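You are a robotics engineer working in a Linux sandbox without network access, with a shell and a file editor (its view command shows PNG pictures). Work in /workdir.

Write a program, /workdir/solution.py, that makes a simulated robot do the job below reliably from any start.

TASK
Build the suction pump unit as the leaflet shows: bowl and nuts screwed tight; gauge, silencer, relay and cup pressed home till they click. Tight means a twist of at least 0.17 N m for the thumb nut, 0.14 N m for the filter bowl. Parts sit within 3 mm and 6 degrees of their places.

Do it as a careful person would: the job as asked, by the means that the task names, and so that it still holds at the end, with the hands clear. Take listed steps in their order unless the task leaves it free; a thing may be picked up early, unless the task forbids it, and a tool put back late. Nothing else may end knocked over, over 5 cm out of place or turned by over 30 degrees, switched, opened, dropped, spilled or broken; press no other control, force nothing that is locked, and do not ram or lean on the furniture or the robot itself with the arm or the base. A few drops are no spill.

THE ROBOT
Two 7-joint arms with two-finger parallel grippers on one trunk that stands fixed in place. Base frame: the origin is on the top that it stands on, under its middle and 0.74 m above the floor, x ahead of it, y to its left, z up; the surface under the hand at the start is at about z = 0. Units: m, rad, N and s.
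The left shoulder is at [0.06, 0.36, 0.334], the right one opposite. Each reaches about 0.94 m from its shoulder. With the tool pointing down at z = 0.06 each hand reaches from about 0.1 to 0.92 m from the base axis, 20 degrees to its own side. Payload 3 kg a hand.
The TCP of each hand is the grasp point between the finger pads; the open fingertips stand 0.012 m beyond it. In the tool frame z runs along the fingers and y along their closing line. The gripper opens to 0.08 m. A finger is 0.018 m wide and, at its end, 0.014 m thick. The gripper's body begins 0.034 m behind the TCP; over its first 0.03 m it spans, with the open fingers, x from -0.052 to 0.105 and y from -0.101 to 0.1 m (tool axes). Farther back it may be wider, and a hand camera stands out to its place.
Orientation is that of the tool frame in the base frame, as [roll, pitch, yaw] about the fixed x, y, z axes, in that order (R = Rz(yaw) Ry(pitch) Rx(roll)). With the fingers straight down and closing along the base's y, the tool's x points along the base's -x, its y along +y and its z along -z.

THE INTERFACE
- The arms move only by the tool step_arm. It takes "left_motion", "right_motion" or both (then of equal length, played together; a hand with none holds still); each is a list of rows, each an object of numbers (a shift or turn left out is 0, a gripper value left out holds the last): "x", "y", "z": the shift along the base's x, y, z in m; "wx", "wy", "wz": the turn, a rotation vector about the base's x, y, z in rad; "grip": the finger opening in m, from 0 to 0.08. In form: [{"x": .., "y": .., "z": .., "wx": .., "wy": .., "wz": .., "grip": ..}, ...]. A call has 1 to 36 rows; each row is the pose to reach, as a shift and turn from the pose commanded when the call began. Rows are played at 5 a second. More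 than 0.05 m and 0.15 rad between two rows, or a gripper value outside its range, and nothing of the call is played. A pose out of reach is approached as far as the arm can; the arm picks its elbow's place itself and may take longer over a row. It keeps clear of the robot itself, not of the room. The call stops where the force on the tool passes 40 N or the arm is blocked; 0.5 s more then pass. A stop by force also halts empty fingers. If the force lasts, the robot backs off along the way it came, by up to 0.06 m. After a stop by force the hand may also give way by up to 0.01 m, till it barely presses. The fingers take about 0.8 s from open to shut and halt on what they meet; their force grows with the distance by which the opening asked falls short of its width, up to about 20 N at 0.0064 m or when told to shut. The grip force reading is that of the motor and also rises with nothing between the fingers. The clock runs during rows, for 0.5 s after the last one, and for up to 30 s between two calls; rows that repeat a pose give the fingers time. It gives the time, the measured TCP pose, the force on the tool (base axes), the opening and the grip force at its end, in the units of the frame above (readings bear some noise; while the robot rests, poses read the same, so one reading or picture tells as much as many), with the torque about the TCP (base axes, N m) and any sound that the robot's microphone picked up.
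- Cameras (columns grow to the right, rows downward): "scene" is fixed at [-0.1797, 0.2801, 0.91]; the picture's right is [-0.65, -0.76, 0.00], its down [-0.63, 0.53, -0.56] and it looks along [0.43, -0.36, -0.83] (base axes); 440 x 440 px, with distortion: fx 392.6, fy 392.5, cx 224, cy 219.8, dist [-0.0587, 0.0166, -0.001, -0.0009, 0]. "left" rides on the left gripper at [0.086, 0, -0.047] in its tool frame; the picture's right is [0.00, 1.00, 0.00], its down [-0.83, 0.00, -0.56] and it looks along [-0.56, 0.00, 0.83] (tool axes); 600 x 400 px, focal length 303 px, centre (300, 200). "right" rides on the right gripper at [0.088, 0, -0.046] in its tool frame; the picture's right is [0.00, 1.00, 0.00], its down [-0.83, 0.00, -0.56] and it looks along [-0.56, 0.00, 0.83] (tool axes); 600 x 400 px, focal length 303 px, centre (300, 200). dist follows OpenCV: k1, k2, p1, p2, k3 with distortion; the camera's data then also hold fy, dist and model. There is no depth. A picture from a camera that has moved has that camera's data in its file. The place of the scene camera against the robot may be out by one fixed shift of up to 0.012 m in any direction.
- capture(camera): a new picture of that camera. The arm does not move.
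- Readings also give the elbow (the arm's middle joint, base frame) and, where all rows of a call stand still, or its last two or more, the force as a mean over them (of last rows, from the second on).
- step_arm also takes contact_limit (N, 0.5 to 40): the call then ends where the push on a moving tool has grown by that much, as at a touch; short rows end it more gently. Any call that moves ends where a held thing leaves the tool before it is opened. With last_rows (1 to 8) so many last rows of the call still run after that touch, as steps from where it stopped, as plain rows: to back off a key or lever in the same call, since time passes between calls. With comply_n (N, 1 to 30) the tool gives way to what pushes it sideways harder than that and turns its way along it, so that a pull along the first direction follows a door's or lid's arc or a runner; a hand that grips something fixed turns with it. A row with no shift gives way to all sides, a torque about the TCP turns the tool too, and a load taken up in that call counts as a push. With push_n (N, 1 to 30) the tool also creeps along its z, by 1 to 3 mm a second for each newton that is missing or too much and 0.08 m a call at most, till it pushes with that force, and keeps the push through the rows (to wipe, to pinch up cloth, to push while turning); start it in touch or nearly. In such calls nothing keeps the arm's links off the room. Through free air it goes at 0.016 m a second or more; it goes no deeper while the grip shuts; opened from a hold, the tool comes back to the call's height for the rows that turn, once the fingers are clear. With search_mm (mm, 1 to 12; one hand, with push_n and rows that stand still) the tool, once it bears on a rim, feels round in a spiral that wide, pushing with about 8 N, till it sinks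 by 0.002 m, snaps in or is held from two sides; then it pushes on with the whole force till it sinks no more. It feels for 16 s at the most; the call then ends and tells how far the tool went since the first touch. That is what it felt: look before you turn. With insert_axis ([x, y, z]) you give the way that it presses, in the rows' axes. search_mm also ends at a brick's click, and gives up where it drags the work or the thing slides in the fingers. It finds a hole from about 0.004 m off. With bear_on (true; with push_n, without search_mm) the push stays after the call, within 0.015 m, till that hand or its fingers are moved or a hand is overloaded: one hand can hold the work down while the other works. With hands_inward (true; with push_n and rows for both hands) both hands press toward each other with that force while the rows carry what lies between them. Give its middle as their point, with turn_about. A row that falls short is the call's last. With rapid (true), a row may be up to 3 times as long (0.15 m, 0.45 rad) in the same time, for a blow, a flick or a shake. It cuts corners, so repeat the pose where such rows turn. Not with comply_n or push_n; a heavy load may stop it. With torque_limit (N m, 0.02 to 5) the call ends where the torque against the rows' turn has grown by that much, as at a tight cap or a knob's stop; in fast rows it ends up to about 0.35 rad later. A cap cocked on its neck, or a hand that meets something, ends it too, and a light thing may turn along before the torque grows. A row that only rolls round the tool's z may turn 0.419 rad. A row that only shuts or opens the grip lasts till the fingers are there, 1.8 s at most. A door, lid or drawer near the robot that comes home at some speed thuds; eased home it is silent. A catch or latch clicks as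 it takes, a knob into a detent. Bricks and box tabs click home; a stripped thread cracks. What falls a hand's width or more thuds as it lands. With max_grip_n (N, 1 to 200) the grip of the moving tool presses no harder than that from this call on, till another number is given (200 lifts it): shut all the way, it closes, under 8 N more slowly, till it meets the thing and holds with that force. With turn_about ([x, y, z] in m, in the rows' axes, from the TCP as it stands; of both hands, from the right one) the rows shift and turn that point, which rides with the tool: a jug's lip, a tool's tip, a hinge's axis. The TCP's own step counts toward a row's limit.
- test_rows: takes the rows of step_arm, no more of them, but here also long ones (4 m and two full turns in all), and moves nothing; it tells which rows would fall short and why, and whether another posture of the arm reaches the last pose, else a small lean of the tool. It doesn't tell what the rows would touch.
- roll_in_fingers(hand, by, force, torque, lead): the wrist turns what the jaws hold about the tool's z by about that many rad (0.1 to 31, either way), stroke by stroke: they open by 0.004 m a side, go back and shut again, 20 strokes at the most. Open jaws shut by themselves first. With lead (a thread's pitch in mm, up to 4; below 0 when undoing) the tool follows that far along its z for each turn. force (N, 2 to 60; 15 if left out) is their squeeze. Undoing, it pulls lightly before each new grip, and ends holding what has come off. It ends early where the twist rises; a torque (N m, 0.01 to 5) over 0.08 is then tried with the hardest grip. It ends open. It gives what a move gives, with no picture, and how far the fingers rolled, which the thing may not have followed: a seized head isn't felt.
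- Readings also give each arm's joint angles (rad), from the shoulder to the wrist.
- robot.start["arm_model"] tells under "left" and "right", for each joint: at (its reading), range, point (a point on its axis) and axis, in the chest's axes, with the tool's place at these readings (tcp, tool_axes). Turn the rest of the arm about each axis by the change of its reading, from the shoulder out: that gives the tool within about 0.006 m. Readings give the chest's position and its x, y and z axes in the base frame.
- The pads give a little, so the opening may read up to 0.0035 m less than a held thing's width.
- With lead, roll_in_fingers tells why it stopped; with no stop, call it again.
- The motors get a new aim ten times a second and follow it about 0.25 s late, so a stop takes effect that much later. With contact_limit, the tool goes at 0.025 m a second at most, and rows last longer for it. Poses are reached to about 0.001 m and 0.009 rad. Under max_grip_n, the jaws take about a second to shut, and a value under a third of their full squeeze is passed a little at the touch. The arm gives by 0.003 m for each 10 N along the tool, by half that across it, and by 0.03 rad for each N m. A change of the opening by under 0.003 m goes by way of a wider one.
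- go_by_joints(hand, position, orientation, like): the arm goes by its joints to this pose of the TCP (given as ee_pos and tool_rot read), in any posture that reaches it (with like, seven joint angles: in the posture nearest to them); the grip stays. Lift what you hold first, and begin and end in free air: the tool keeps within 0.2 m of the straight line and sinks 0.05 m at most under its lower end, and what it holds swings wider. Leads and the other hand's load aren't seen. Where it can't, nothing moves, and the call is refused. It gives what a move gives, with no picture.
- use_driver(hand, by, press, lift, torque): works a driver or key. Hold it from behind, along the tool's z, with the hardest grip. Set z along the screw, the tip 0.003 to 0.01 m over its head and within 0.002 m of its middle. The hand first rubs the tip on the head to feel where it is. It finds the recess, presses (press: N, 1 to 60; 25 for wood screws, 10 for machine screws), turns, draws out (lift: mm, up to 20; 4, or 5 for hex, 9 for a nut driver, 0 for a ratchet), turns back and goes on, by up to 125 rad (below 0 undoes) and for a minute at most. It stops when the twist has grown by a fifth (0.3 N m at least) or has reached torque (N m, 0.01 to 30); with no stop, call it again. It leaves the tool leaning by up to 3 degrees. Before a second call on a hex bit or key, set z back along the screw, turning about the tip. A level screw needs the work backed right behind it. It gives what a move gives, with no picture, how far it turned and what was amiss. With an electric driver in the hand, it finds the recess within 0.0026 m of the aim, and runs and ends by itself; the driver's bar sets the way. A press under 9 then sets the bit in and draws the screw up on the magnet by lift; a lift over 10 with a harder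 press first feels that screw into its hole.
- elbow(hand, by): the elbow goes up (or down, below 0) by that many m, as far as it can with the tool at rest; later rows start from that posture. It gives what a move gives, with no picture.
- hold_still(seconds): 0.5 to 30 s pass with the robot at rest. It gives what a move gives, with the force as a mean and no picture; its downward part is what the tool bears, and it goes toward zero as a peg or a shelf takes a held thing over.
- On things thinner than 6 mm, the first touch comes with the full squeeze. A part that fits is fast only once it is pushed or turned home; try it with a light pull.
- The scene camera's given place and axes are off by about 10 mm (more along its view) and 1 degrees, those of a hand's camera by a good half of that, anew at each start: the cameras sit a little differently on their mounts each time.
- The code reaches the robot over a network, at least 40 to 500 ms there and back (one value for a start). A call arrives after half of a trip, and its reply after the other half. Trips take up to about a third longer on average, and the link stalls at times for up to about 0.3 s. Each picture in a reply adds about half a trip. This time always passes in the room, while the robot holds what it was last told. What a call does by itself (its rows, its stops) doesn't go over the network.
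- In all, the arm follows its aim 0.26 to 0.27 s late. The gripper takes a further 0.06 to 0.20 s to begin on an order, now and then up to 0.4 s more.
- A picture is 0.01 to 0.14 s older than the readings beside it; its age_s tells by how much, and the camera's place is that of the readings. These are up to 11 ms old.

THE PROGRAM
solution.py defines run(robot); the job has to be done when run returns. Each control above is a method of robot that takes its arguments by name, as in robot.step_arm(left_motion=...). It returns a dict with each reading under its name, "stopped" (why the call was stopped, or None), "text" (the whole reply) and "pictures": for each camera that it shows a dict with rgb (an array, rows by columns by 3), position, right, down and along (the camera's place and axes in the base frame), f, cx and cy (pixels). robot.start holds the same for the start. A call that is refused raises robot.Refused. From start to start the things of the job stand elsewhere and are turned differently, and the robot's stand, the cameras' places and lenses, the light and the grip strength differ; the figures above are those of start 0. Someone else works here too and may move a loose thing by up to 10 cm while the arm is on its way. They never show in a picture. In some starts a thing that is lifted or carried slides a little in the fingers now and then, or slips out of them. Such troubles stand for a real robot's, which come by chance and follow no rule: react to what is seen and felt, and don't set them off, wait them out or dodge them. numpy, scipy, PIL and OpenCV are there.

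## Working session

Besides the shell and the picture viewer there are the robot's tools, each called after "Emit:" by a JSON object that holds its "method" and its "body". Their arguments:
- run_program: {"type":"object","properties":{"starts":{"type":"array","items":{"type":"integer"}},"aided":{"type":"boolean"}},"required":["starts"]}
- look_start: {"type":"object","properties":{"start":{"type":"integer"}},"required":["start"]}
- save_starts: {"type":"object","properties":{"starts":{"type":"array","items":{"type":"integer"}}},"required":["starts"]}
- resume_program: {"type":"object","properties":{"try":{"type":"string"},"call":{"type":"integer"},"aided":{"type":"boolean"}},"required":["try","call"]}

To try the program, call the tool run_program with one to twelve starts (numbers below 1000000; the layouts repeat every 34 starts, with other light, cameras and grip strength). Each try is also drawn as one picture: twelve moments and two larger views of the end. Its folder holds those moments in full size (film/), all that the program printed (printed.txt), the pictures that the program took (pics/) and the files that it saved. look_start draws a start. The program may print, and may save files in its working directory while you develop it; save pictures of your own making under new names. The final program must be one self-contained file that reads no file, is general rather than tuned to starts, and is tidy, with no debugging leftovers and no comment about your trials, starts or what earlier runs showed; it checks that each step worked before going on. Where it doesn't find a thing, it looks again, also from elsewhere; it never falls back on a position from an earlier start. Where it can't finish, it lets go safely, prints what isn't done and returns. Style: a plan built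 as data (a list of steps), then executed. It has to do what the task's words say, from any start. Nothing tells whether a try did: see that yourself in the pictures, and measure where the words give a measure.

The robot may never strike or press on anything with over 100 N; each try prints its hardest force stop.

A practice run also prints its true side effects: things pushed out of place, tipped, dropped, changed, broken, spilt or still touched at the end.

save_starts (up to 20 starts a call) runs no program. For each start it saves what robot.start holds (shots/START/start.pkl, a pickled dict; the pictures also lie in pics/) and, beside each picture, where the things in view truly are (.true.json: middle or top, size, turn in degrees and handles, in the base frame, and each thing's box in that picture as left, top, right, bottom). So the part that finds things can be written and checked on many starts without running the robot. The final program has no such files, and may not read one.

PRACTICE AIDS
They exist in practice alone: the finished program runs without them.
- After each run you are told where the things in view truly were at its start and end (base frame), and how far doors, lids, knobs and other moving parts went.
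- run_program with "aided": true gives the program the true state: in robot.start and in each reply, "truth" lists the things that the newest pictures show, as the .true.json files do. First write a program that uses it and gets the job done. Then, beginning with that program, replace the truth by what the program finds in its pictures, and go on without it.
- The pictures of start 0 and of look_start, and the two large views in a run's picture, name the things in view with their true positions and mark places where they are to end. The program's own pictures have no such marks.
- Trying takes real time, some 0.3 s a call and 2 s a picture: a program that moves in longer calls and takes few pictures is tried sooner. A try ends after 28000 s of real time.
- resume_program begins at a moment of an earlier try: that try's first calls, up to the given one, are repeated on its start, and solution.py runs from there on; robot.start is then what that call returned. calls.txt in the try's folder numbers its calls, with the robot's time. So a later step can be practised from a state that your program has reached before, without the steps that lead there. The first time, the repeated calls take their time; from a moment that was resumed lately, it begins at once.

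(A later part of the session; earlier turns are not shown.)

```bash
cd /workdir && cat src/g_planner.py src/i_plan.py
```

```text
# ---------------------------------------------------------------- choosing grasps

CRUISE = 0.105
STANDOFF = 0.12
HANDOVER_COST = 3.0
MEETING_PLACES = np.array([(0.37, 0.0, 0.22), (0.42, 0.0, 0.29), (0.46, 0.03, 0.37)])
DIAL = np.arange(24) * np.pi / 12
STROKES = (2.7, 1.8, 1.05, 0.5)
cost_of = attrgetter('cost')


def span_of(points, tools):
    """The opening with which the fingers pass some points freely on their way along each tool's axis."""
    x, y, z = np.moveaxis(apply(inv(tools), points), -1, 0)
    return 2 * np.where((np.abs(x) < 0.0105) & (z < 0.013), np.abs(y), 0).max(-1) + 0.009


@dataclass(eq=False)
class Grasp:
    """How the tool holds a part: its pose in the part's frame, and the width between the pads."""
    shape: Shape
    pose: np.ndarray
    width: float
    cost: float = 0.0

    @property
    def slant(self):
        return angle_between(self.pose[:3, 2], -UP)

    @property
    def load(self):
        return apply(inv(self.pose), self.shape.corners)

    @cached_property
    def span(self):
        return max(float(span_of(self.shape.cloud, self.pose)), self.width + 0.009)


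@dataclass
class Approach:
    """Ways for a hand to come down to a grasp in a straight line: tool poses, and for each the posture high above it."""
    cost: float
    hand: str
    grasp: Grasp
    opening: float
    tools: list
    hovers: list


@dataclass
class Meeting:
    """A way to pass a part: the giver's posture, the taker's postures before it closes in, and the taker's grasp."""
    cost: float
    giving: np.ndarray
    taking: list
    grasp: Grasp


@cache
def grasps(kind):
    """The grasps that a kind of part allows, from above, aslant, from the side and from below."""
    found = []
    for (rank, (height, width, *phase)), slant, depth in product(enumerate(kind.holds), range(-165, 181, 15), (1, 4, 7)):
        pose = spin(np.radians(sum(phase))) @ frame(turn(1, np.radians(slant)) @ DOWN, height * MM * UP)
        grasp = Grasp(kind.shape, pose @ shift(0, 0, -depth * MM), width * MM, 0.2 * rank + 0.03 * depth)
        points, boxes = apply(inv(grasp.pose), kind.shape.cloud), hand_boxes(grasp.width + 0.002)
        if box_distance(boxes, points).min() > 0 and box_distance(boxes[:len(PALM_BOXES)], points).min() > 0.007:
            found.append(grasp)
    return found


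def spins(kind, count=24):
    """The turns about its axis that leave a part looking the same."""
    count = kind.sides or count
    return spin(np.arange(count) * 2 * np.pi / count)


def pinch(gaps, least, ample=0.008):
    """The cost of going through narrow gaps."""
    return np.where(gaps > least, 1.5 * np.maximum(0, 1 - gaps / ample) ** 2, np.inf)


def rise_from(bottom):
    return max(0.05, CRUISE - bottom)


def descent(space, grasp, tools, opening, rise, costs=0.0, ways=UP, turning=0.0):
    """The best approach to any of some tool poses, with room to roll on by so much there; None if there is none.

    The way of each pose is how the hand shifts, on drawing back, for each metre that it rises.
    """
    costs, ways = costs + space.stigma(tools), ways + np.zeros((len(tools), 3))
    wrists = apply(tools, [[0, 0, -0.207]])[:, 0] - BASES[space.hand] - 0.334 * UP
    gaps = np.where(np.isfinite(costs) & (norm(wrists) < 0.83), 1.0, -1.0)
    for height in (0, 0.012, 0.03, 0.06, rise):
        live = np.flatnonzero(gaps > 0.0008)
        if len(live):
            gaps[live] = np.minimum(gaps[live], space.hand_gap(shift(height * ways[live]) @ tools[live], opening, reach=0.008))
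    costs = costs + pinch(gaps, 0.0008)
    live = np.argsort(costs)[:min(300, np.isfinite(costs).sum())]
    which, q = space.solutions(tools[live])
    which, found = live[which], []
    prices = np.where(q[:, 6] + turning < space.limits[1, 6] - 0.04, costs[which], np.inf)
    for cost, k, posture in space.choices(which, q, prices)[:16]:
        line = follow(space.hand, posture, shift(np.outer([0.33, 0.67, 1], rise * ways[k])) @ tools[k])
        passed = np.vstack([line, posture + np.outer(np.arange(0, turning, 0.4), np.eye(7)[6])])
        if space.joint_room(passed).min() > 0.04 and space.arm_gap(passed).min() > 0.012:
            found.append((cost + max(0, space.strain(line[-1]) - space.strain(posture)), tools[k], line[-1]))
        if len(found) == 4:
            break
    if not found:
        return None
    costs, tools, hovers = zip(*sorted(found, key=first))
    return Approach(costs[0], space.hand, grasp, opening, tools, hovers)


def cheapest(options):
    return min(filter(None, options), key=cost_of, default=None)


@cache
def fine_hand_model(opening):
    fingers, rest = hand_boxes(opening, fingers_only=True), np.reshape(PALM_BOXES + WRIST_BOXES, (-1, 3, 2)) * MM
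    return np.vstack([fingers, rest]), np.vstack([box_points(fingers, 0.003), box_points(rest, 0.01)])


def hands_gap(poses, opening, other_opening):
    """The least room between a hand and the other one at some poses in its tool frame."""
    (boxes, points), (other_boxes, other_points) = (fine_hand_model(round(o, 3)) for o in (opening, other_opening))
    return min(box_distance(boxes, apply(poses, other_points)).min(),
               box_distance(other_boxes, apply(inv(poses), points)).min())


@cache
def mates(kind, held, wanted):
    """The spins of a grasp by which a second hand can take a held part, the best first, each with its cost."""
    found, backs = [], shift(np.outer([0.008, 0.016, 0.028, 0.045, 0.07], UP))
    for pose in spins(kind, 4) @ wanted.pose:
        relative = inv(held.pose) @ pose
        if relative[2, 2] < 0.4 and (gap := hands_gap(relative[None], held.width, wanted.span)) > 0.002:
            gap = min(gap, hands_gap(relative @ inv(backs), held.width, wanted.span),
                      hands_gap(backs @ relative, held.span, wanted.width))
            if gap > 0.002:
                found.append((2 * pinch(gap, 0.002) + 0.3 * abs(relative[1, 1]), Grasp(kind.shape, pose, wanted.width)))
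    return sorted(found, key=first)


class Planner:
    """Finds the best chain of grasps that takes a part to its seat: in one hand, or passed once or twice."""

    def __init__(self, bench, part, seat=None, drop=0.0):
        self.bench, self.part, self.seat, self.drop, self.kind = bench, part, seat, drop, KINDS[part.name]
        self.others = bench.things(without=part)
        for name in ('space', 'picking', 'seating', 'meeting'):
            setattr(self, name, cache(getattr(self, name)))

    def space(self, hand, with_part=None):
        """A hand's surroundings, with the part where it lies, in its seat, or left out."""
        part = self.part.at(self.seat) if with_part == 'seated' else self.part
        return self.bench.space(hand, self.others + [part] * bool(with_part))

    def pick_poses(self, grasp):
        """The tool poses of a grasp on the loose part that do not lean too far, and the cost of each lean."""
        poses = [self.part.pose]
        if self.kind.flips and abs(self.part.axis[2]) < 0.5:
            poses.append(flipped(self.part).pose)
        if not self.kind.sides:
            poses = [pose @ spin(np.arctan2(pose[2, 1], pose[2, 0])) for pose in poses]
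        tools = np.vstack([pose @ spins(self.kind) @ grasp.pose for pose in poses])
        lean, skew = angle_between(tools[:, :3, 2], -UP), np.abs(tools[:, 2, 1])
        fair = (lean < 0.9) & (skew < 0.55)
        return tools[fair], (lean[fair] / 0.6) ** 2 + 2 * skew[fair] ** 2

    def picking(self, hand, grasp):
        tools, costs = self.pick_poses(grasp)
        space, rise = self.space(hand, 'lying'), rise_from(self.part.bottom)
        wide = descent(space, grasp, tools, min(grasp.span + 0.008, 0.08), rise, costs)
        if wide and wide.cost < costs.min() + 0.9:
            return wide
        return cheapest([wide, descent(space, grasp, tools, grasp.span - 0.001, rise, costs + 0.1)])

    def seating(self, hand, grasp):
        options = []
        for drop in {0.0, self.drop}:
            tools = shift(drop * UP) @ self.seat @ spins(self.kind) @ grasp.pose
            shut = self.space(hand).hand_gap(tools, grasp.width, reach=0.002)
            costs = np.where(shut > 0.0008, (grasp.slant / 0.52) ** 2 + 150 * drop, np.inf)
            rise = rise_from(self.seat[2, 3] + drop)
            options.append(descent(self.space(hand, 'seated'), grasp, tools, grasp.span - 0.002, rise, costs))
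        return cheapest(options)

    def rough_poses(self, height, yaw, lean, skew, depth):
        """Tool poses with a point of the part's axis between the pads, their openings, and what lean and misfit cost."""
        rots = turn(2, yaw) @ turn(1, lean) @ turn(0, skew) @ DOWN
        inset = np.c_[np.tanh(9 * rots[:, 2, 0]) * (depth - 0.003), 0 * depth, -depth]
        tools = frame(rots, apply(self.part.pose, np.outer(height, UP))) @ shift(inset)
        spans = np.hstack([span_of(self.part.cloud(), some) for some in np.array_split(tools, 20)])
        closing = np.abs(rots[:, :, 1] @ self.part.pose[:3, :3])
        square = closing.max(1) if self.kind.sides else np.maximum(closing[:, 2], norm(closing[:, :2]))
        costs = (np.arccos(square.clip(0, 1)) / 0.35) ** 2 + (lean / 0.7) ** 2 + 4 * skew ** 2 + (depth / 0.007) ** 3
        return tools, np.ceil(spans / 0.004) * 0.004, costs

    def ways_out(self, tools):
        """Upright and slanting ways to draw the part out: each one's tool pose, its shift per rise, and its cost."""
        which, veer = lattice(range(len(tools)), (0, 0.45, -0.45, 0.85, -0.85)).T
        sides = tools[which.astype(int), :3, 1]
        ways = np.einsum('nij,nj->ni', rotmat(veer[:, None] * sides), UP - sides * sides[:, 2:])
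        ways, cloud = ways / ways[:, 2:], self.part.cloud()
        passed = cloud[::len(cloud) // 80] + np.multiply.outer([0.012, 0.025, 0.04, 0.06], ways)[:, :, None]
        room = cKDTree(self.space('right').points).query(passed, distance_upper_bound=0.004)[0].min((0, 2))
        return which.astype(int), ways, np.where((room < 0.004) & (veer != 0), np.inf, veer ** 2)

    def snatching(self):
        """The best rough pick, good only for moving the part aside, or None. The search closes in on near misses."""
        part, random, best = self.part, np.random.default_rng(0), None
        heights = [part.shape.middle[2]] + [hold[0] * MM for hold in self.kind.holds[:2]]
        heading = np.arctan2(*part.pose[1::-1, 2 if abs(part.axis[2]) < 0.95 else 0])
        trials = lattice(heights, heading + DIAL, ticks(1.3, 0.26), (0, 0.25, -0.25), (0.003, 0.007, 0.0093))
        for _ in range(5):
            tools, openings, costs = self.rough_poses(*trials.T)
            gaps = np.full(len(tools), -1.0)
            for opening in np.unique(openings[openings < 0.081]):
                live = np.flatnonzero((openings == opening) & (costs < (best.cost - 0.3 if best else 9)))
                gaps[live] = self.space('right', 'lying').hand_gap(tools[live], opening, reach=0.008)
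                live = live[gaps[live] > 0.0008]
                live = live[np.argsort(costs[live])[:150]]
                for hand in HANDS if len(live) else ():
                    which, ways, prices = self.ways_out(tools[live])
                    best = cheapest([best, descent(self.space(hand, 'lying'), None, tools[live[which]], opening,
                                                   rise_from(part.bottom), costs[live[which]] + prices, ways)])
            if best and best.cost < 4:
                break
            trials = trials[np.argsort(0.0003 * costs - gaps)[:120]].repeat(20, 0)
            trials += random.normal(0, (0.002, 0.1, 0.08, 0.06, 0.001), trials.shape)
            trials = trials.clip((min(heights), -9, -1.4, -0.4, 0.002), (max(heights), 12, 1.4, 0.4, 0.0095))
        return best

    def meeting(self, giver, held, wanted):
        taker, side = OTHER[giver], 1 if giver == 'right' else -1
        for price, grasp in mates(self.kind, held, wanted)[:2]:
            relative = inv(held.pose) @ grasp.pose
            across = unit(UP - relative[:3, 2])
            ahead = unit(np.cross(across, np.cross(UP + relative[:3, 2] + [1e-3, 0, 0], across)))
            level = np.diag([-side, side, -1]) @ np.array([np.cross(across, ahead), across, ahead])
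            place, yaw, roll, pitch = lattice(range(len(MEETING_PLACES)), (0, 0.45, -0.45), (0, 0.4, -0.4), HEADINGS).T
            givers = frame(turn(2, yaw) @ turn(0, roll) @ turn(1, pitch) @ level, MEETING_PLACES[place.astype(int)])
            fair = np.flatnonzero(np.maximum(givers[:, 2, 2], (givers @ relative)[:, 2, 2]) < 0.2)
            costs = 0.2 * place[fair]
            for hand, tools in ((giver, givers[fair]), (taker, givers[fair] @ relative @ shift(0, 0, -STANDOFF))):
                which, q = self.space(hand).solutions(tools, 0.35)
                least = np.full(len(fair), np.inf)
                np.minimum.at(least, which, self.space(hand).strain(q))
                costs += least
            for k in np.argsort(costs)[:12]:
                if postures := self.meeting_postures(giver, held, givers[fair[k]], givers[fair[k]] @ relative):
                    return Meeting(price + costs[k] / 2, *postures, grasp)
        return None

    def meeting_postures(self, giver, held, giving, taking):
        """Postures from which the giver can draw back and the taker can close in, or None."""
        postures = [None]
        for hand, start, way in ((giver, giving, -STANDOFF), (OTHER[giver], taking @ shift(0, 0, -STANDOFF), STANDOFF)):
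            space = self.bench.space(hand, self.others, postures[0], transit=True)
            alone = self.bench.space(hand, self.others, transit=True)
            line = start @ shift(np.outer([0, 0.33, 0.67, 1], way * UP))
            if space.hand_gap(line[:1], 0.06)[0] < 0.015 or alone.hand_gap(line, 0.06, held.load).min() < 0.015:
                return None
            lines = [follow(hand, q, line) for _, _, q in space.choices(*space.solutions(line[:1]), 0, 0.025)[:4]]
            postures = [q[0] for q in lines if alone.joint_room(q).min() > 0.05 and alone.arm_gap(q).min() > 0.015]
            if not postures:
                return None
            if hand == giver:
                offered = postures[0]
        return offered, postures

    def chains(self, held):
        """Each hand that may begin, with the grasps that follow one another and the least that they cost."""
        every = grasps(self.kind)
        upright = [g for g in every if g.slant < 0.3]
        sideways = [g for g in every if round(np.degrees(g.slant)) in (90, 135, 180)]
        tails = [()] + [(g,) for g in upright] + [(a, b) for a in sideways for b in upright if b.slant < 0.1]
        prices = [sum(g.cost + HANDOVER_COST for g in tail) + sum((g.slant / 0.52) ** 2 for g in tail[-1:]) for tail in tails]
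        if held:
            starts = [(0, held.hand, held.grasp)]
        else:
            starts = [(g.cost + costs.min(), hand, g) for g in every if len(costs := self.pick_poses(g)[1]) for hand in HANDS]
        return sorted(((cost + (price if tail else (slant / 0.52) ** 2), hand, (grasp, *tail))
                       for cost, hand, grasp in starts for slant in [grasp.slant]
                       for price, tail in zip(prices, tails) if tail or slant < 0.85), key=first)

    def best(self, held=None):
        """The moves of the cheapest chain, if any: a pick unless the part is held, the meetings, and the seating."""
        best, least = None, np.inf
        for bound, hand, chain in self.chains(held):
            if bound + 1.0 >= least:
                break
            hands = [hand, OTHER[hand], hand][:len(chain)]
            passes = list(zip(hands, chain, chain[1:]))
            if not (last := self.seating(hands[-1], chain[-1])) or not (held or self.picking(hand, chain[0])):
                continue
            moves = [] if held else [self.picking(hand, chain[0])]
            cost = sum(m.cost for m in moves + [last]) + sum(g.cost for g in chain) + HANDOVER_COST * len(passes)
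            if cost + 0.5 >= least or not all(mates(self.kind, a, b) for _, a, b in passes):
                continue
            if cost + sum(mates(self.kind, a, b)[0][0] + 0.8 for _, a, b in passes) < least:
                meetings = [self.meeting(*one) for one in passes]
                if all(meetings) and (cost := cost + sum(m.cost for m in meetings)) < least:
                    best, least = moves + meetings + [last], cost
        return best

    def from_above(self, grasps, opening, turning=0.0):
        """The best approach from straight above to the seated part, with room to turn it by so much; or None."""
        options = []
        for hand, grasp in product(HANDS, grasps):
            space, tools = self.space(hand), self.seat @ spin(DIAL) @ grasp.pose
            gaps = space.hand_gap(tools, opening - 0.003 * (turning > 0), reach=0.008)
            swept = np.min([np.roll(gaps, k) for k in range(int(np.ceil(turning / 0.265)) + 1)], 0)
            costs = grasp.cost + pinch(swept, 0.0003)
            options.append(descent(space, grasp, tools, opening, rise_from(self.seat[2, 3]), costs, turning=turning))
        return cheapest(options)

    def screwing(self):
        """The best approach for turning the seated part and the stroke that it leaves room for, or None."""
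        upright, options = [g for g in grasps(self.kind) if g.slant < 0.1 and g.cost < 0.25], []
        for price, stroke in enumerate(STROKES):
            if all(price + 0.5 < option[0] for option in options):
                if approach := self.from_above(upright, upright[0].width + 0.01, stroke):
                    options.append((price + approach.cost, approach, stroke))
        return min(options, key=first)[1:] if options else None


# ---------------------------------------------------------------- the job

PLAN = [
    Step('rubber pad', NEST, entry=27, rest=8.5, home=8.5),
    Step('vacuum pump', NEST, entry=27, rest=20.5, home=20.5),
    Step('clamp plate', NEST, entry=77, rest=42.3, home=42.3),
    Step('thumb nut', STUD_A, entry=63.3, rest=53.4, home=47.3, finish='screw', pitch=1, torque=0.25),
    Step('thumb nut', STUD_B, entry=63.3, rest=53.4, home=47.3, finish='screw', pitch=1, torque=0.25),
    Step('valve coil', VALVE, entry=81.5, rest=36.6, home=36.6),
    Step('filter element', FILTER, entry=48, rest=32.5, home=32.5),
    Step('thumb nut', VALVE, entry=81.5, rest=72.5, home=66.6, finish='screw', pitch=1, torque=0.25),
    Step('filter bowl', FILTER, entry=62.5, rest=31.3, home=25.4, finish='screw', pitch=2, torque=0.22),
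    Step('bronze silencer', VENT, entry=31.6, rest=19, home=15.5, finish='press'),
    Step('vacuum gauge', PORT, entry=33.3, rest=20.5, home=17, finish='press'),
    Step('suction cup', BARB, entry=42, rest=36, home=33.2, finish='press'),
    Step('relay', SOCKET, entry=24.2, rest=17, home=14, finish='press')]


def run(robot):
    fitter, left = Fitter(robot, [step.part for step in PLAN]), list(PLAN)
    try:
        fitter.bench.survey()
        while left:
            fitter.carry_out(left[0])
            left.pop(0)
    except Trouble as trouble:
        print(f'Stopped: {trouble}. Not done: ' + ', '.join(step.part for step in left))
    for tidy in (fitter.set_down, partial(fitter.bench.park, 'left'), partial(fitter.bench.park, 'right')):
        try:
            tidy()
        except Trouble as trouble:
            print(f'While clearing the hands: {trouble}.')
    if not left:
        print('The pump unit is built.')
```

```bash
cd /workdir && cat src/h_skills.py
```

```text
# ---------------------------------------------------------------- handling the parts

ATTEMPTS = 8
HOPS = [np.zeros(3)] * 2 + [radius * np.array([np.cos(a), np.sin(a), 0]) for radius, count in ((0.0009, 4), (0.0017, 6))
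                            for a in np.arange(count) * 2 * np.pi / count + 1000 * radius]
GRIP_SPREAD = np.array([0.001, 0.0002, 0.001, 0.015, 0.03, 0.02])


@dataclass
class Step:
    """A part that goes to a site of the chassis, and how it is made fast there.

    The heights are those of its underside, in millimetres: where it enters, where it comes to rest, and at home.
    """
    part: str
    site: tuple
    entry: float
    rest: float
    home: float
    finish: str = 'leave'
    pitch: float = 0.0
    torque: float = 0.0

    def seat(self, height):
        return shift(np.array([*self.site, height]) * MM)


@dataclass
class Hold:
    """A part in a hand."""
    hand: str
    name: str
    grasp: Grasp


class Fitter:
    """Carries out the steps, checks each, and tries again where one did not work."""

    def __init__(self, robot, parts):
        self.body = Body(robot)
        self.bench = Bench(self.body, parts)
        self.placed, self.doubted, self.clicked = None, None, False

    def carry_out(self, step):
        self.placed, self.clicked = None, False
        for attempt in range(ATTEMPTS):
            try:
                if self.placed is None:
                    self.bring(step)
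                return getattr(self, step.finish)(step)
            except Trouble as trouble:
                self.recover(trouble)
                if attempt == ATTEMPTS - 1:
                    raise

    def bring(self, step):
        """Gets a part from wherever it is on to its site, planning afresh after every move."""
        bench = self.bench
        for _ in range(8):
            part = self.held_part() if bench.held else bench.find(step.part)
            try:
                move = Planner(bench, part, bench.chassis.pose @ step.seat(step.rest)).best(bench.held)[0]
            except Trouble:
                self.set_down()
                raise
            if not bench.held:
                self.pick(part, move)
            elif isinstance(move, Meeting):
                self.hand_over(move)
            elif self.insert(step, move):
                return
        self.set_down()
        raise Trouble(f'the {step.part} keeps shifting in the fingers')

    def recover(self, trouble):
        """Takes both hands back into free air, opening one that holds nothing that it should."""
        body, held = self.body, self.bench.held
        for hand in sorted(HANDS, key=lambda h: bool(held and held.hand == h)):
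            if not (held and held.hand == hand) and body.reading[hand + '_grasp_force'] > 5:
                body.grip(hand, body.opening(hand) + 0.012)
            pose = body.pose(hand)
            if norm((pose - body.pose(OTHER[hand]))[:3, 3]) < 0.1:
                body.glide(hand, pose @ shift(0, 0, -STANDOFF), contact_limit=15)
            elif pose[2, 3] < CRUISE:
                body.glide(hand, shift(0, 0, CRUISE + 0.03 - pose[2, 3]) @ pose, contact_limit=15)

    # ---- the part in the hand

    def held_part(self):
        held = self.bench.held
        return Thing(held.name, held.grasp.shape, self.body.pose(held.hand) @ inv(held.grasp.pose))

    def close_on(self, hand, part, grasp):
        """Shuts a hand on a part and checks its width. The pads centre it; along them it stays where it was."""
        self.body.grip(hand, 0)
        if not -0.0048 < self.body.opening(hand) - grasp.width < 0.003:
            self.body.grip(hand, grasp.span + 0.004)
            raise Trouble(f'the fingers missed the {part.name}')
        miss = apply(inv(self.body.pose(hand)), (part.pose @ grasp.pose)[:3, 3])
        return Hold(hand, part.name, Grasp(grasp.shape, grasp.pose @ shift(-miss * [1, 0, 1]), grasp.width))

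    def feel(self):
        """Checks that the part is still between the pads as it was."""
        held, opening = self.bench.held, self.body.opening(self.bench.held.hand)
        if opening < 0.002:
            self.bench.last_seen[held.name] = self.held_part().centre * [1, 1, 0]
            self.bench.held = None
            self.body.grip(held.hand, 0.06)
            raise Trouble(f'the {held.name} slipped out of the fingers')
        if abs(opening - held.grasp.width + 0.001) > 0.0045:
            self.set_down()
            raise Trouble(f'the {held.name} turned in the fingers')

    def regard(self, views):
        """Measures afresh how the part sits between the pads, and tells how far it had slid."""
        held, belief = self.bench.held, self.held_part()
        tool, fingers = self.body.pose(held.hand), [view.fingers for view in views]
        ray = unit(belief.centre - views[0].eye)
        depth, angle = lattice(ticks(0.012, 0.002), ticks(0.65, 0.05)).T
        poses = shift(np.outer(depth, ray)) @ about(tool[:3, 3], rotmat(np.outer(angle, tool[:3, 1]))) @ belief.pose
        offsets = np.outer(ticks(0.012, 0.0004), np.cross(ray, tool[:3, 1]))
        options = []
        for slack, pose in [(1, belief.pose)] + [(3, p) for p in search(KINDS[held.name], views, poses, offsets, 3)[0]]:
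            prior = pose, GRIP_SPREAD * [slack, 1, slack, 1, slack, 1], tool[:3, :3]
            part = fit(belief.at(pose), views, (5, 4, 3, 2, 1.5), FREE, fingers, prior=prior)
            options.append((agreement(part, views, fingers) * (1.15 if slack == 1 else 1), part))
        part = max(options, key=first)[1]
        held.grasp = Grasp(part.shape, inv(part.pose) @ tool, held.grasp.width)
        return norm(part.cloud() - belief.cloud()).max()

    # ---- picking, passing and putting down

    def hover(self, approach):
        """Brings a hand high above one of the tool poses of an approach, and tells which pose that is."""
        held = self.bench.held
        self.bench.park(OTHER[approach.hand])
        if not held:
            self.body.grip(approach.hand, approach.opening)
        return approach.tools[self.bench.travel(approach.hand, approach.hovers, held.grasp.load if held else None)]

    def come_down(self, hand, tool):
        self.body.glide(hand, shift(0, 0, 0.025) @ tool, contact_limit=5)
        if self.body.pose(hand)[2, 3] < tool[2, 3] + 0.028:
            self.body.glide(hand, tool, 0.003, contact_limit=4)
        if norm((self.body.pose(hand) - tool)[:3, 3]) > 0.004:
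            raise Trouble('the hand met something on its way down')

    def go_up(self, hand, rise):
        self.body.glide(hand, shift(0, 0, rise) @ self.body.pose(hand), contact_limit=12)

    def pick(self, part, approach):
        bench, hand = self.bench, approach.hand
        tool, view = self.hover(approach), bench.snap(hand)
        lying = part.pose, [0.003, 0.003, 0.0005, 0.02, 0.02, 0.05], np.eye(3)
        seen = fit(part, [view], occluders=bench.things(without=part), prior=lying)
        if merit(seen, [view]) > 0.2 and norm(seen.centre - part.centre) < 0.004:
            tool = shift(seen.centre - part.centre) @ tool
        elif self.doubted is None or norm(self.doubted - part.centre) > 0.003:
            self.doubted = part.centre
            bench.leads[part] = SURE
            bench.notice(view, [part.name])
            raise Trouble(f'the {part.name} is no longer where it was')
        self.come_down(hand, tool)
        bench.held = self.close_on(hand, part.at(tool @ inv(approach.grasp.pose)), approach.grasp)
        bench.forget(part)
        self.go_up(hand, approach.rise)
        self.feel()

    def hand_over(self, meeting):
        bench, body, held = self.bench, self.body, self.bench.held
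        giver, taker, grasp = held.hand, OTHER[held.hand], meeting.grasp
        bench.park(taker)
        body.grip(taker, grasp.span)
        bench.travel(giver, [meeting.giving], held.grasp.load)
        self.feel()
        bench.travel(taker, meeting.taking)
        body.glide(taker, self.held_part().pose @ grasp.pose @ shift(0, 0, -0.06), contact_limit=6)
        self.feel()
        self.regard([bench.snap(giver), bench.snap(taker)])
        tool = self.held_part().pose @ grasp.pose
        if hands_gap((inv(held.grasp.pose) @ grasp.pose)[None], held.grasp.width, grasp.span) < 0.001:
            raise Trouble(f'the {held.name} slid too far for the other hand to take it')
        body.glide(taker, tool @ shift(0, 0, -0.028), contact_limit=5)
        body.settle(taker, tool @ shift(0, 0, -0.028), np.zeros(3), tool[:3, 2])
        body.glide(taker, body.pose(taker) @ shift(0, 0, 0.028), 0.003, contact_limit=5)
        if norm((body.pose(taker) - tool)[:3, 3]) > 0.004:
            raise Trouble('the hands met each other')
        bench.held = self.close_on(taker, self.held_part(), grasp)
        body.grip(giver, held.grasp.span)
        body.glide(giver, body.pose(giver) @ shift(0, 0, -STANDOFF), contact_limit=10)
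        bench.park(giver)
        self.feel()

    def set_down(self):
        """Lays a held part on a free spot of the bench, from where it can be picked up anew."""
        bench, body, held = self.bench, self.body, self.bench.held
        if not held:
            return
        spots = lattice(np.arange(0.18, 0.48, 0.03), np.arange(bench.wall + 0.15, 0.2, 0.03), [0.03])
        room = np.min([t.distance(spots) for t in bench.screens + bench.assembly() + bench.loose()], 0)
        spots = spots[np.argsort(-np.minimum(room, 0.1) + 0.05 * norm(spots - body.pose(held.hand)[:3, 3]))[:12]]
        rot = held.grasp.pose[:3, :3] if held.grasp.slant < 0.35 else DOWN
        reach = -(np.vstack([held.grasp.load, box_points(hand_boxes(0.05), 1)]) @ rot[2]).min()
        tools = frame(turn(2, HEADINGS)[:, None] @ rot, spots * [1, 1, 0] + (reach + 0.012) * UP).reshape(-1, 4, 4)
        approach = descent(bench.space(held.hand, bench.things()), held.grasp, tools, held.grasp.span, CRUISE)
        if approach is None:
            raise Trouble(f'there is no room to put the {held.name} down')
        tool = self.hover(approach)
        if body.glide(held.hand, shift(0, 0, 0.015) @ tool, contact_limit=3):
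            body.glide(held.hand, shift(0, 0, -0.013) @ tool, 0.0015, contact_limit=3)
        body.grip(held.hand, held.grasp.span + 0.004)
        bench.leads[self.held_part()], bench.held = 1.0, None
        self.go_up(held.hand, CRUISE)

    # ---- fitting

    def insert(self, step, approach):
        """Lowers the held part on to its site, feeling round if it lands on a rim. False if it needs a new plan."""
        bench, body, hand = self.bench, self.body, approach.hand
        seat = inv(bench.chassis.pose) @ self.hover(approach) @ inv(approach.grasp.pose)
        depth = (step.entry - step.rest) * MM
        for hop in HOPS:
            self.feel()
            view = bench.snap(hand)
            if max(self.regard([view]), bench.refit_chassis(view, [self.held_part()])) > 0.003:
                self.go_up(hand, max(0.0, CRUISE - self.held_part().bottom))
                return False
            above = shift(hop + (depth + 0.004) * UP) @ bench.chassis.pose @ seat @ bench.held.grasp.pose
            if body.glide(hand, above, contact_limit=5):
                body.settle(hand, above, inv(bench.held.grasp.pose)[:3, 3], UP)
                if body.glide(hand, shift(0, 0, -0.008) @ body.pose(hand), 0.001, contact_limit=3):
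                    body.glide(hand, shift(0, 0, 0.001 - depth) @ body.pose(hand), 0.0015, contact_limit=4)
            self.clicked = body.heard_click()
            if self.clicked or self.held_part().pose[2, 3] < step.rest * MM + min(0.004, depth / 2):
                break
            self.go_up(hand, max(0.003, above[2, 3] + 0.004 - body.pose(hand)[2, 3]))
        else:
            self.go_up(hand, CRUISE - self.held_part().bottom)
            self.set_down()
            raise Trouble(f'the {step.part} would not go on')
        if step.finish == 'press' and not self.clicked:
            body.glide(hand, shift(0, 0, (step.home - step.rest) * MM - 0.005) @ body.pose(hand), 0.001, contact_limit=14)
            self.clicked = body.heard_click()
        body.grip(hand, approach.opening)
        self.placed, bench.held = Thing(step.part, approach.grasp.shape, seat), None
        bench.fitted.append(self.placed)
        self.go_up(hand, approach.rise)
        self.measure(step, hand)
        return True

    def measure(self, step, hand):
        """Looks at the part on its site and notes its height. If it does not sit there, it counts as loose again."""
        bench, view, placed = self.bench, self.bench.snap(hand), self.placed
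        bench.refit_chassis(view)
        site, others = bench.chassis.pose @ placed.pose, bench.assembly(without=placed)
        heights = np.arange(step.home - 3, step.entry + 2) * MM - site[2, 3]
        pose = search(KINDS[step.part], [view], shift(np.outer(heights, UP)) @ site, np.zeros((1, 3)))[0][0]
        sitting = pose, [0.001, 0.001, 0.005, 0.05, 0.05, 0.05], np.eye(3)
        part = fit(placed.at(pose), [view], (3, 2, 1.5), FREE, others, prior=sitting)

        def sits(thing):
            offset = thing.pose[:3, 3] - site[:3, 3]
            return (norm(offset[:2]) < 0.0027 and angle_between(thing.axis, UP) < 0.09
                    and step.home - 3 < thing.pose[2, 3] / MM < step.rest + 2.7)

        if merit(part, [view]) < SURE or not sits(part):
            bench.fitted.remove(placed)
            bench.leads[part], self.placed = 1.0, None
            studied = bench.examine(part)
            if not studied or not sits(part := studied[0]):
                raise Trouble(f'the {step.part} does not sit on its site')
            bench.forget(part)
            bench.fitted.append(placed)
        placed.pose[2, 3], self.placed = part.pose[2, 3], placed

    def leave(self, step):
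        """A part that only lies in its place needs nothing more."""

    def press(self, step):
        """Presses a part home with the shut fingertips, unless it has clicked home already."""
        bench, body, shape = self.bench, self.body, self.placed.shape
        if not self.clicked:
            grasp = Grasp(shape, frame(DOWN, (shape.corners[:, 2].max() + 0.012) * UP), 0.0)
            approach = Planner(bench, self.placed, bench.chassis.pose @ step.seat(step.home)).from_above(0.002, 0, grasp)
            tool = self.hover(approach)
            body.glide(approach.hand, shift(0, 0, self.placed.pose[2, 3] - step.home * MM + 0.005) @ tool, contact_limit=5)
            body.glide(approach.hand, shift(0, 0, -0.012) @ tool, 0.001, contact_limit=30)
            self.clicked = body.heard_click()
            self.go_up(approach.hand, approach.rise)
            body.grip(approach.hand, 0.06)
            self.measure(step, approach.hand)
        if self.placed.pose[2, 3] / MM > step.home + (2.7 if self.clicked else 1.0):
            self.clicked = False
            raise Trouble(f'the {step.part} has not clicked home')

    def screw(self, step):
        """Rolls a nut or the bowl down its thread until the twist shows that it is tight."""
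        bench, body, width = self.bench, self.body, KINDS[step.part].holds[0][1] * MM
        planner = Planner(bench, self.placed, bench.chassis.pose @ step.seat(step.home))
        approach = planner.from_above(width + 0.012, STROKE)
        hand, tool = approach.hand, self.hover(approach)
        self.come_down(hand, shift(0, 0, self.placed.pose[2, 3] - step.home * MM) @ tool)
        for _ in range(6):
            reply = body.call('roll_in_fingers', hand=hand, by=30, force=15, torque=step.torque, lead=step.pitch)
            if reply['stopped']:
                break
        self.go_up(hand, approach.rise)
        self.measure(step, hand)
        if 'rose to the torque' not in str(reply['stopped']) or self.placed.pose[2, 3] / MM > step.home + 2:
            raise Trouble(f'the {step.part} is not tight')
```

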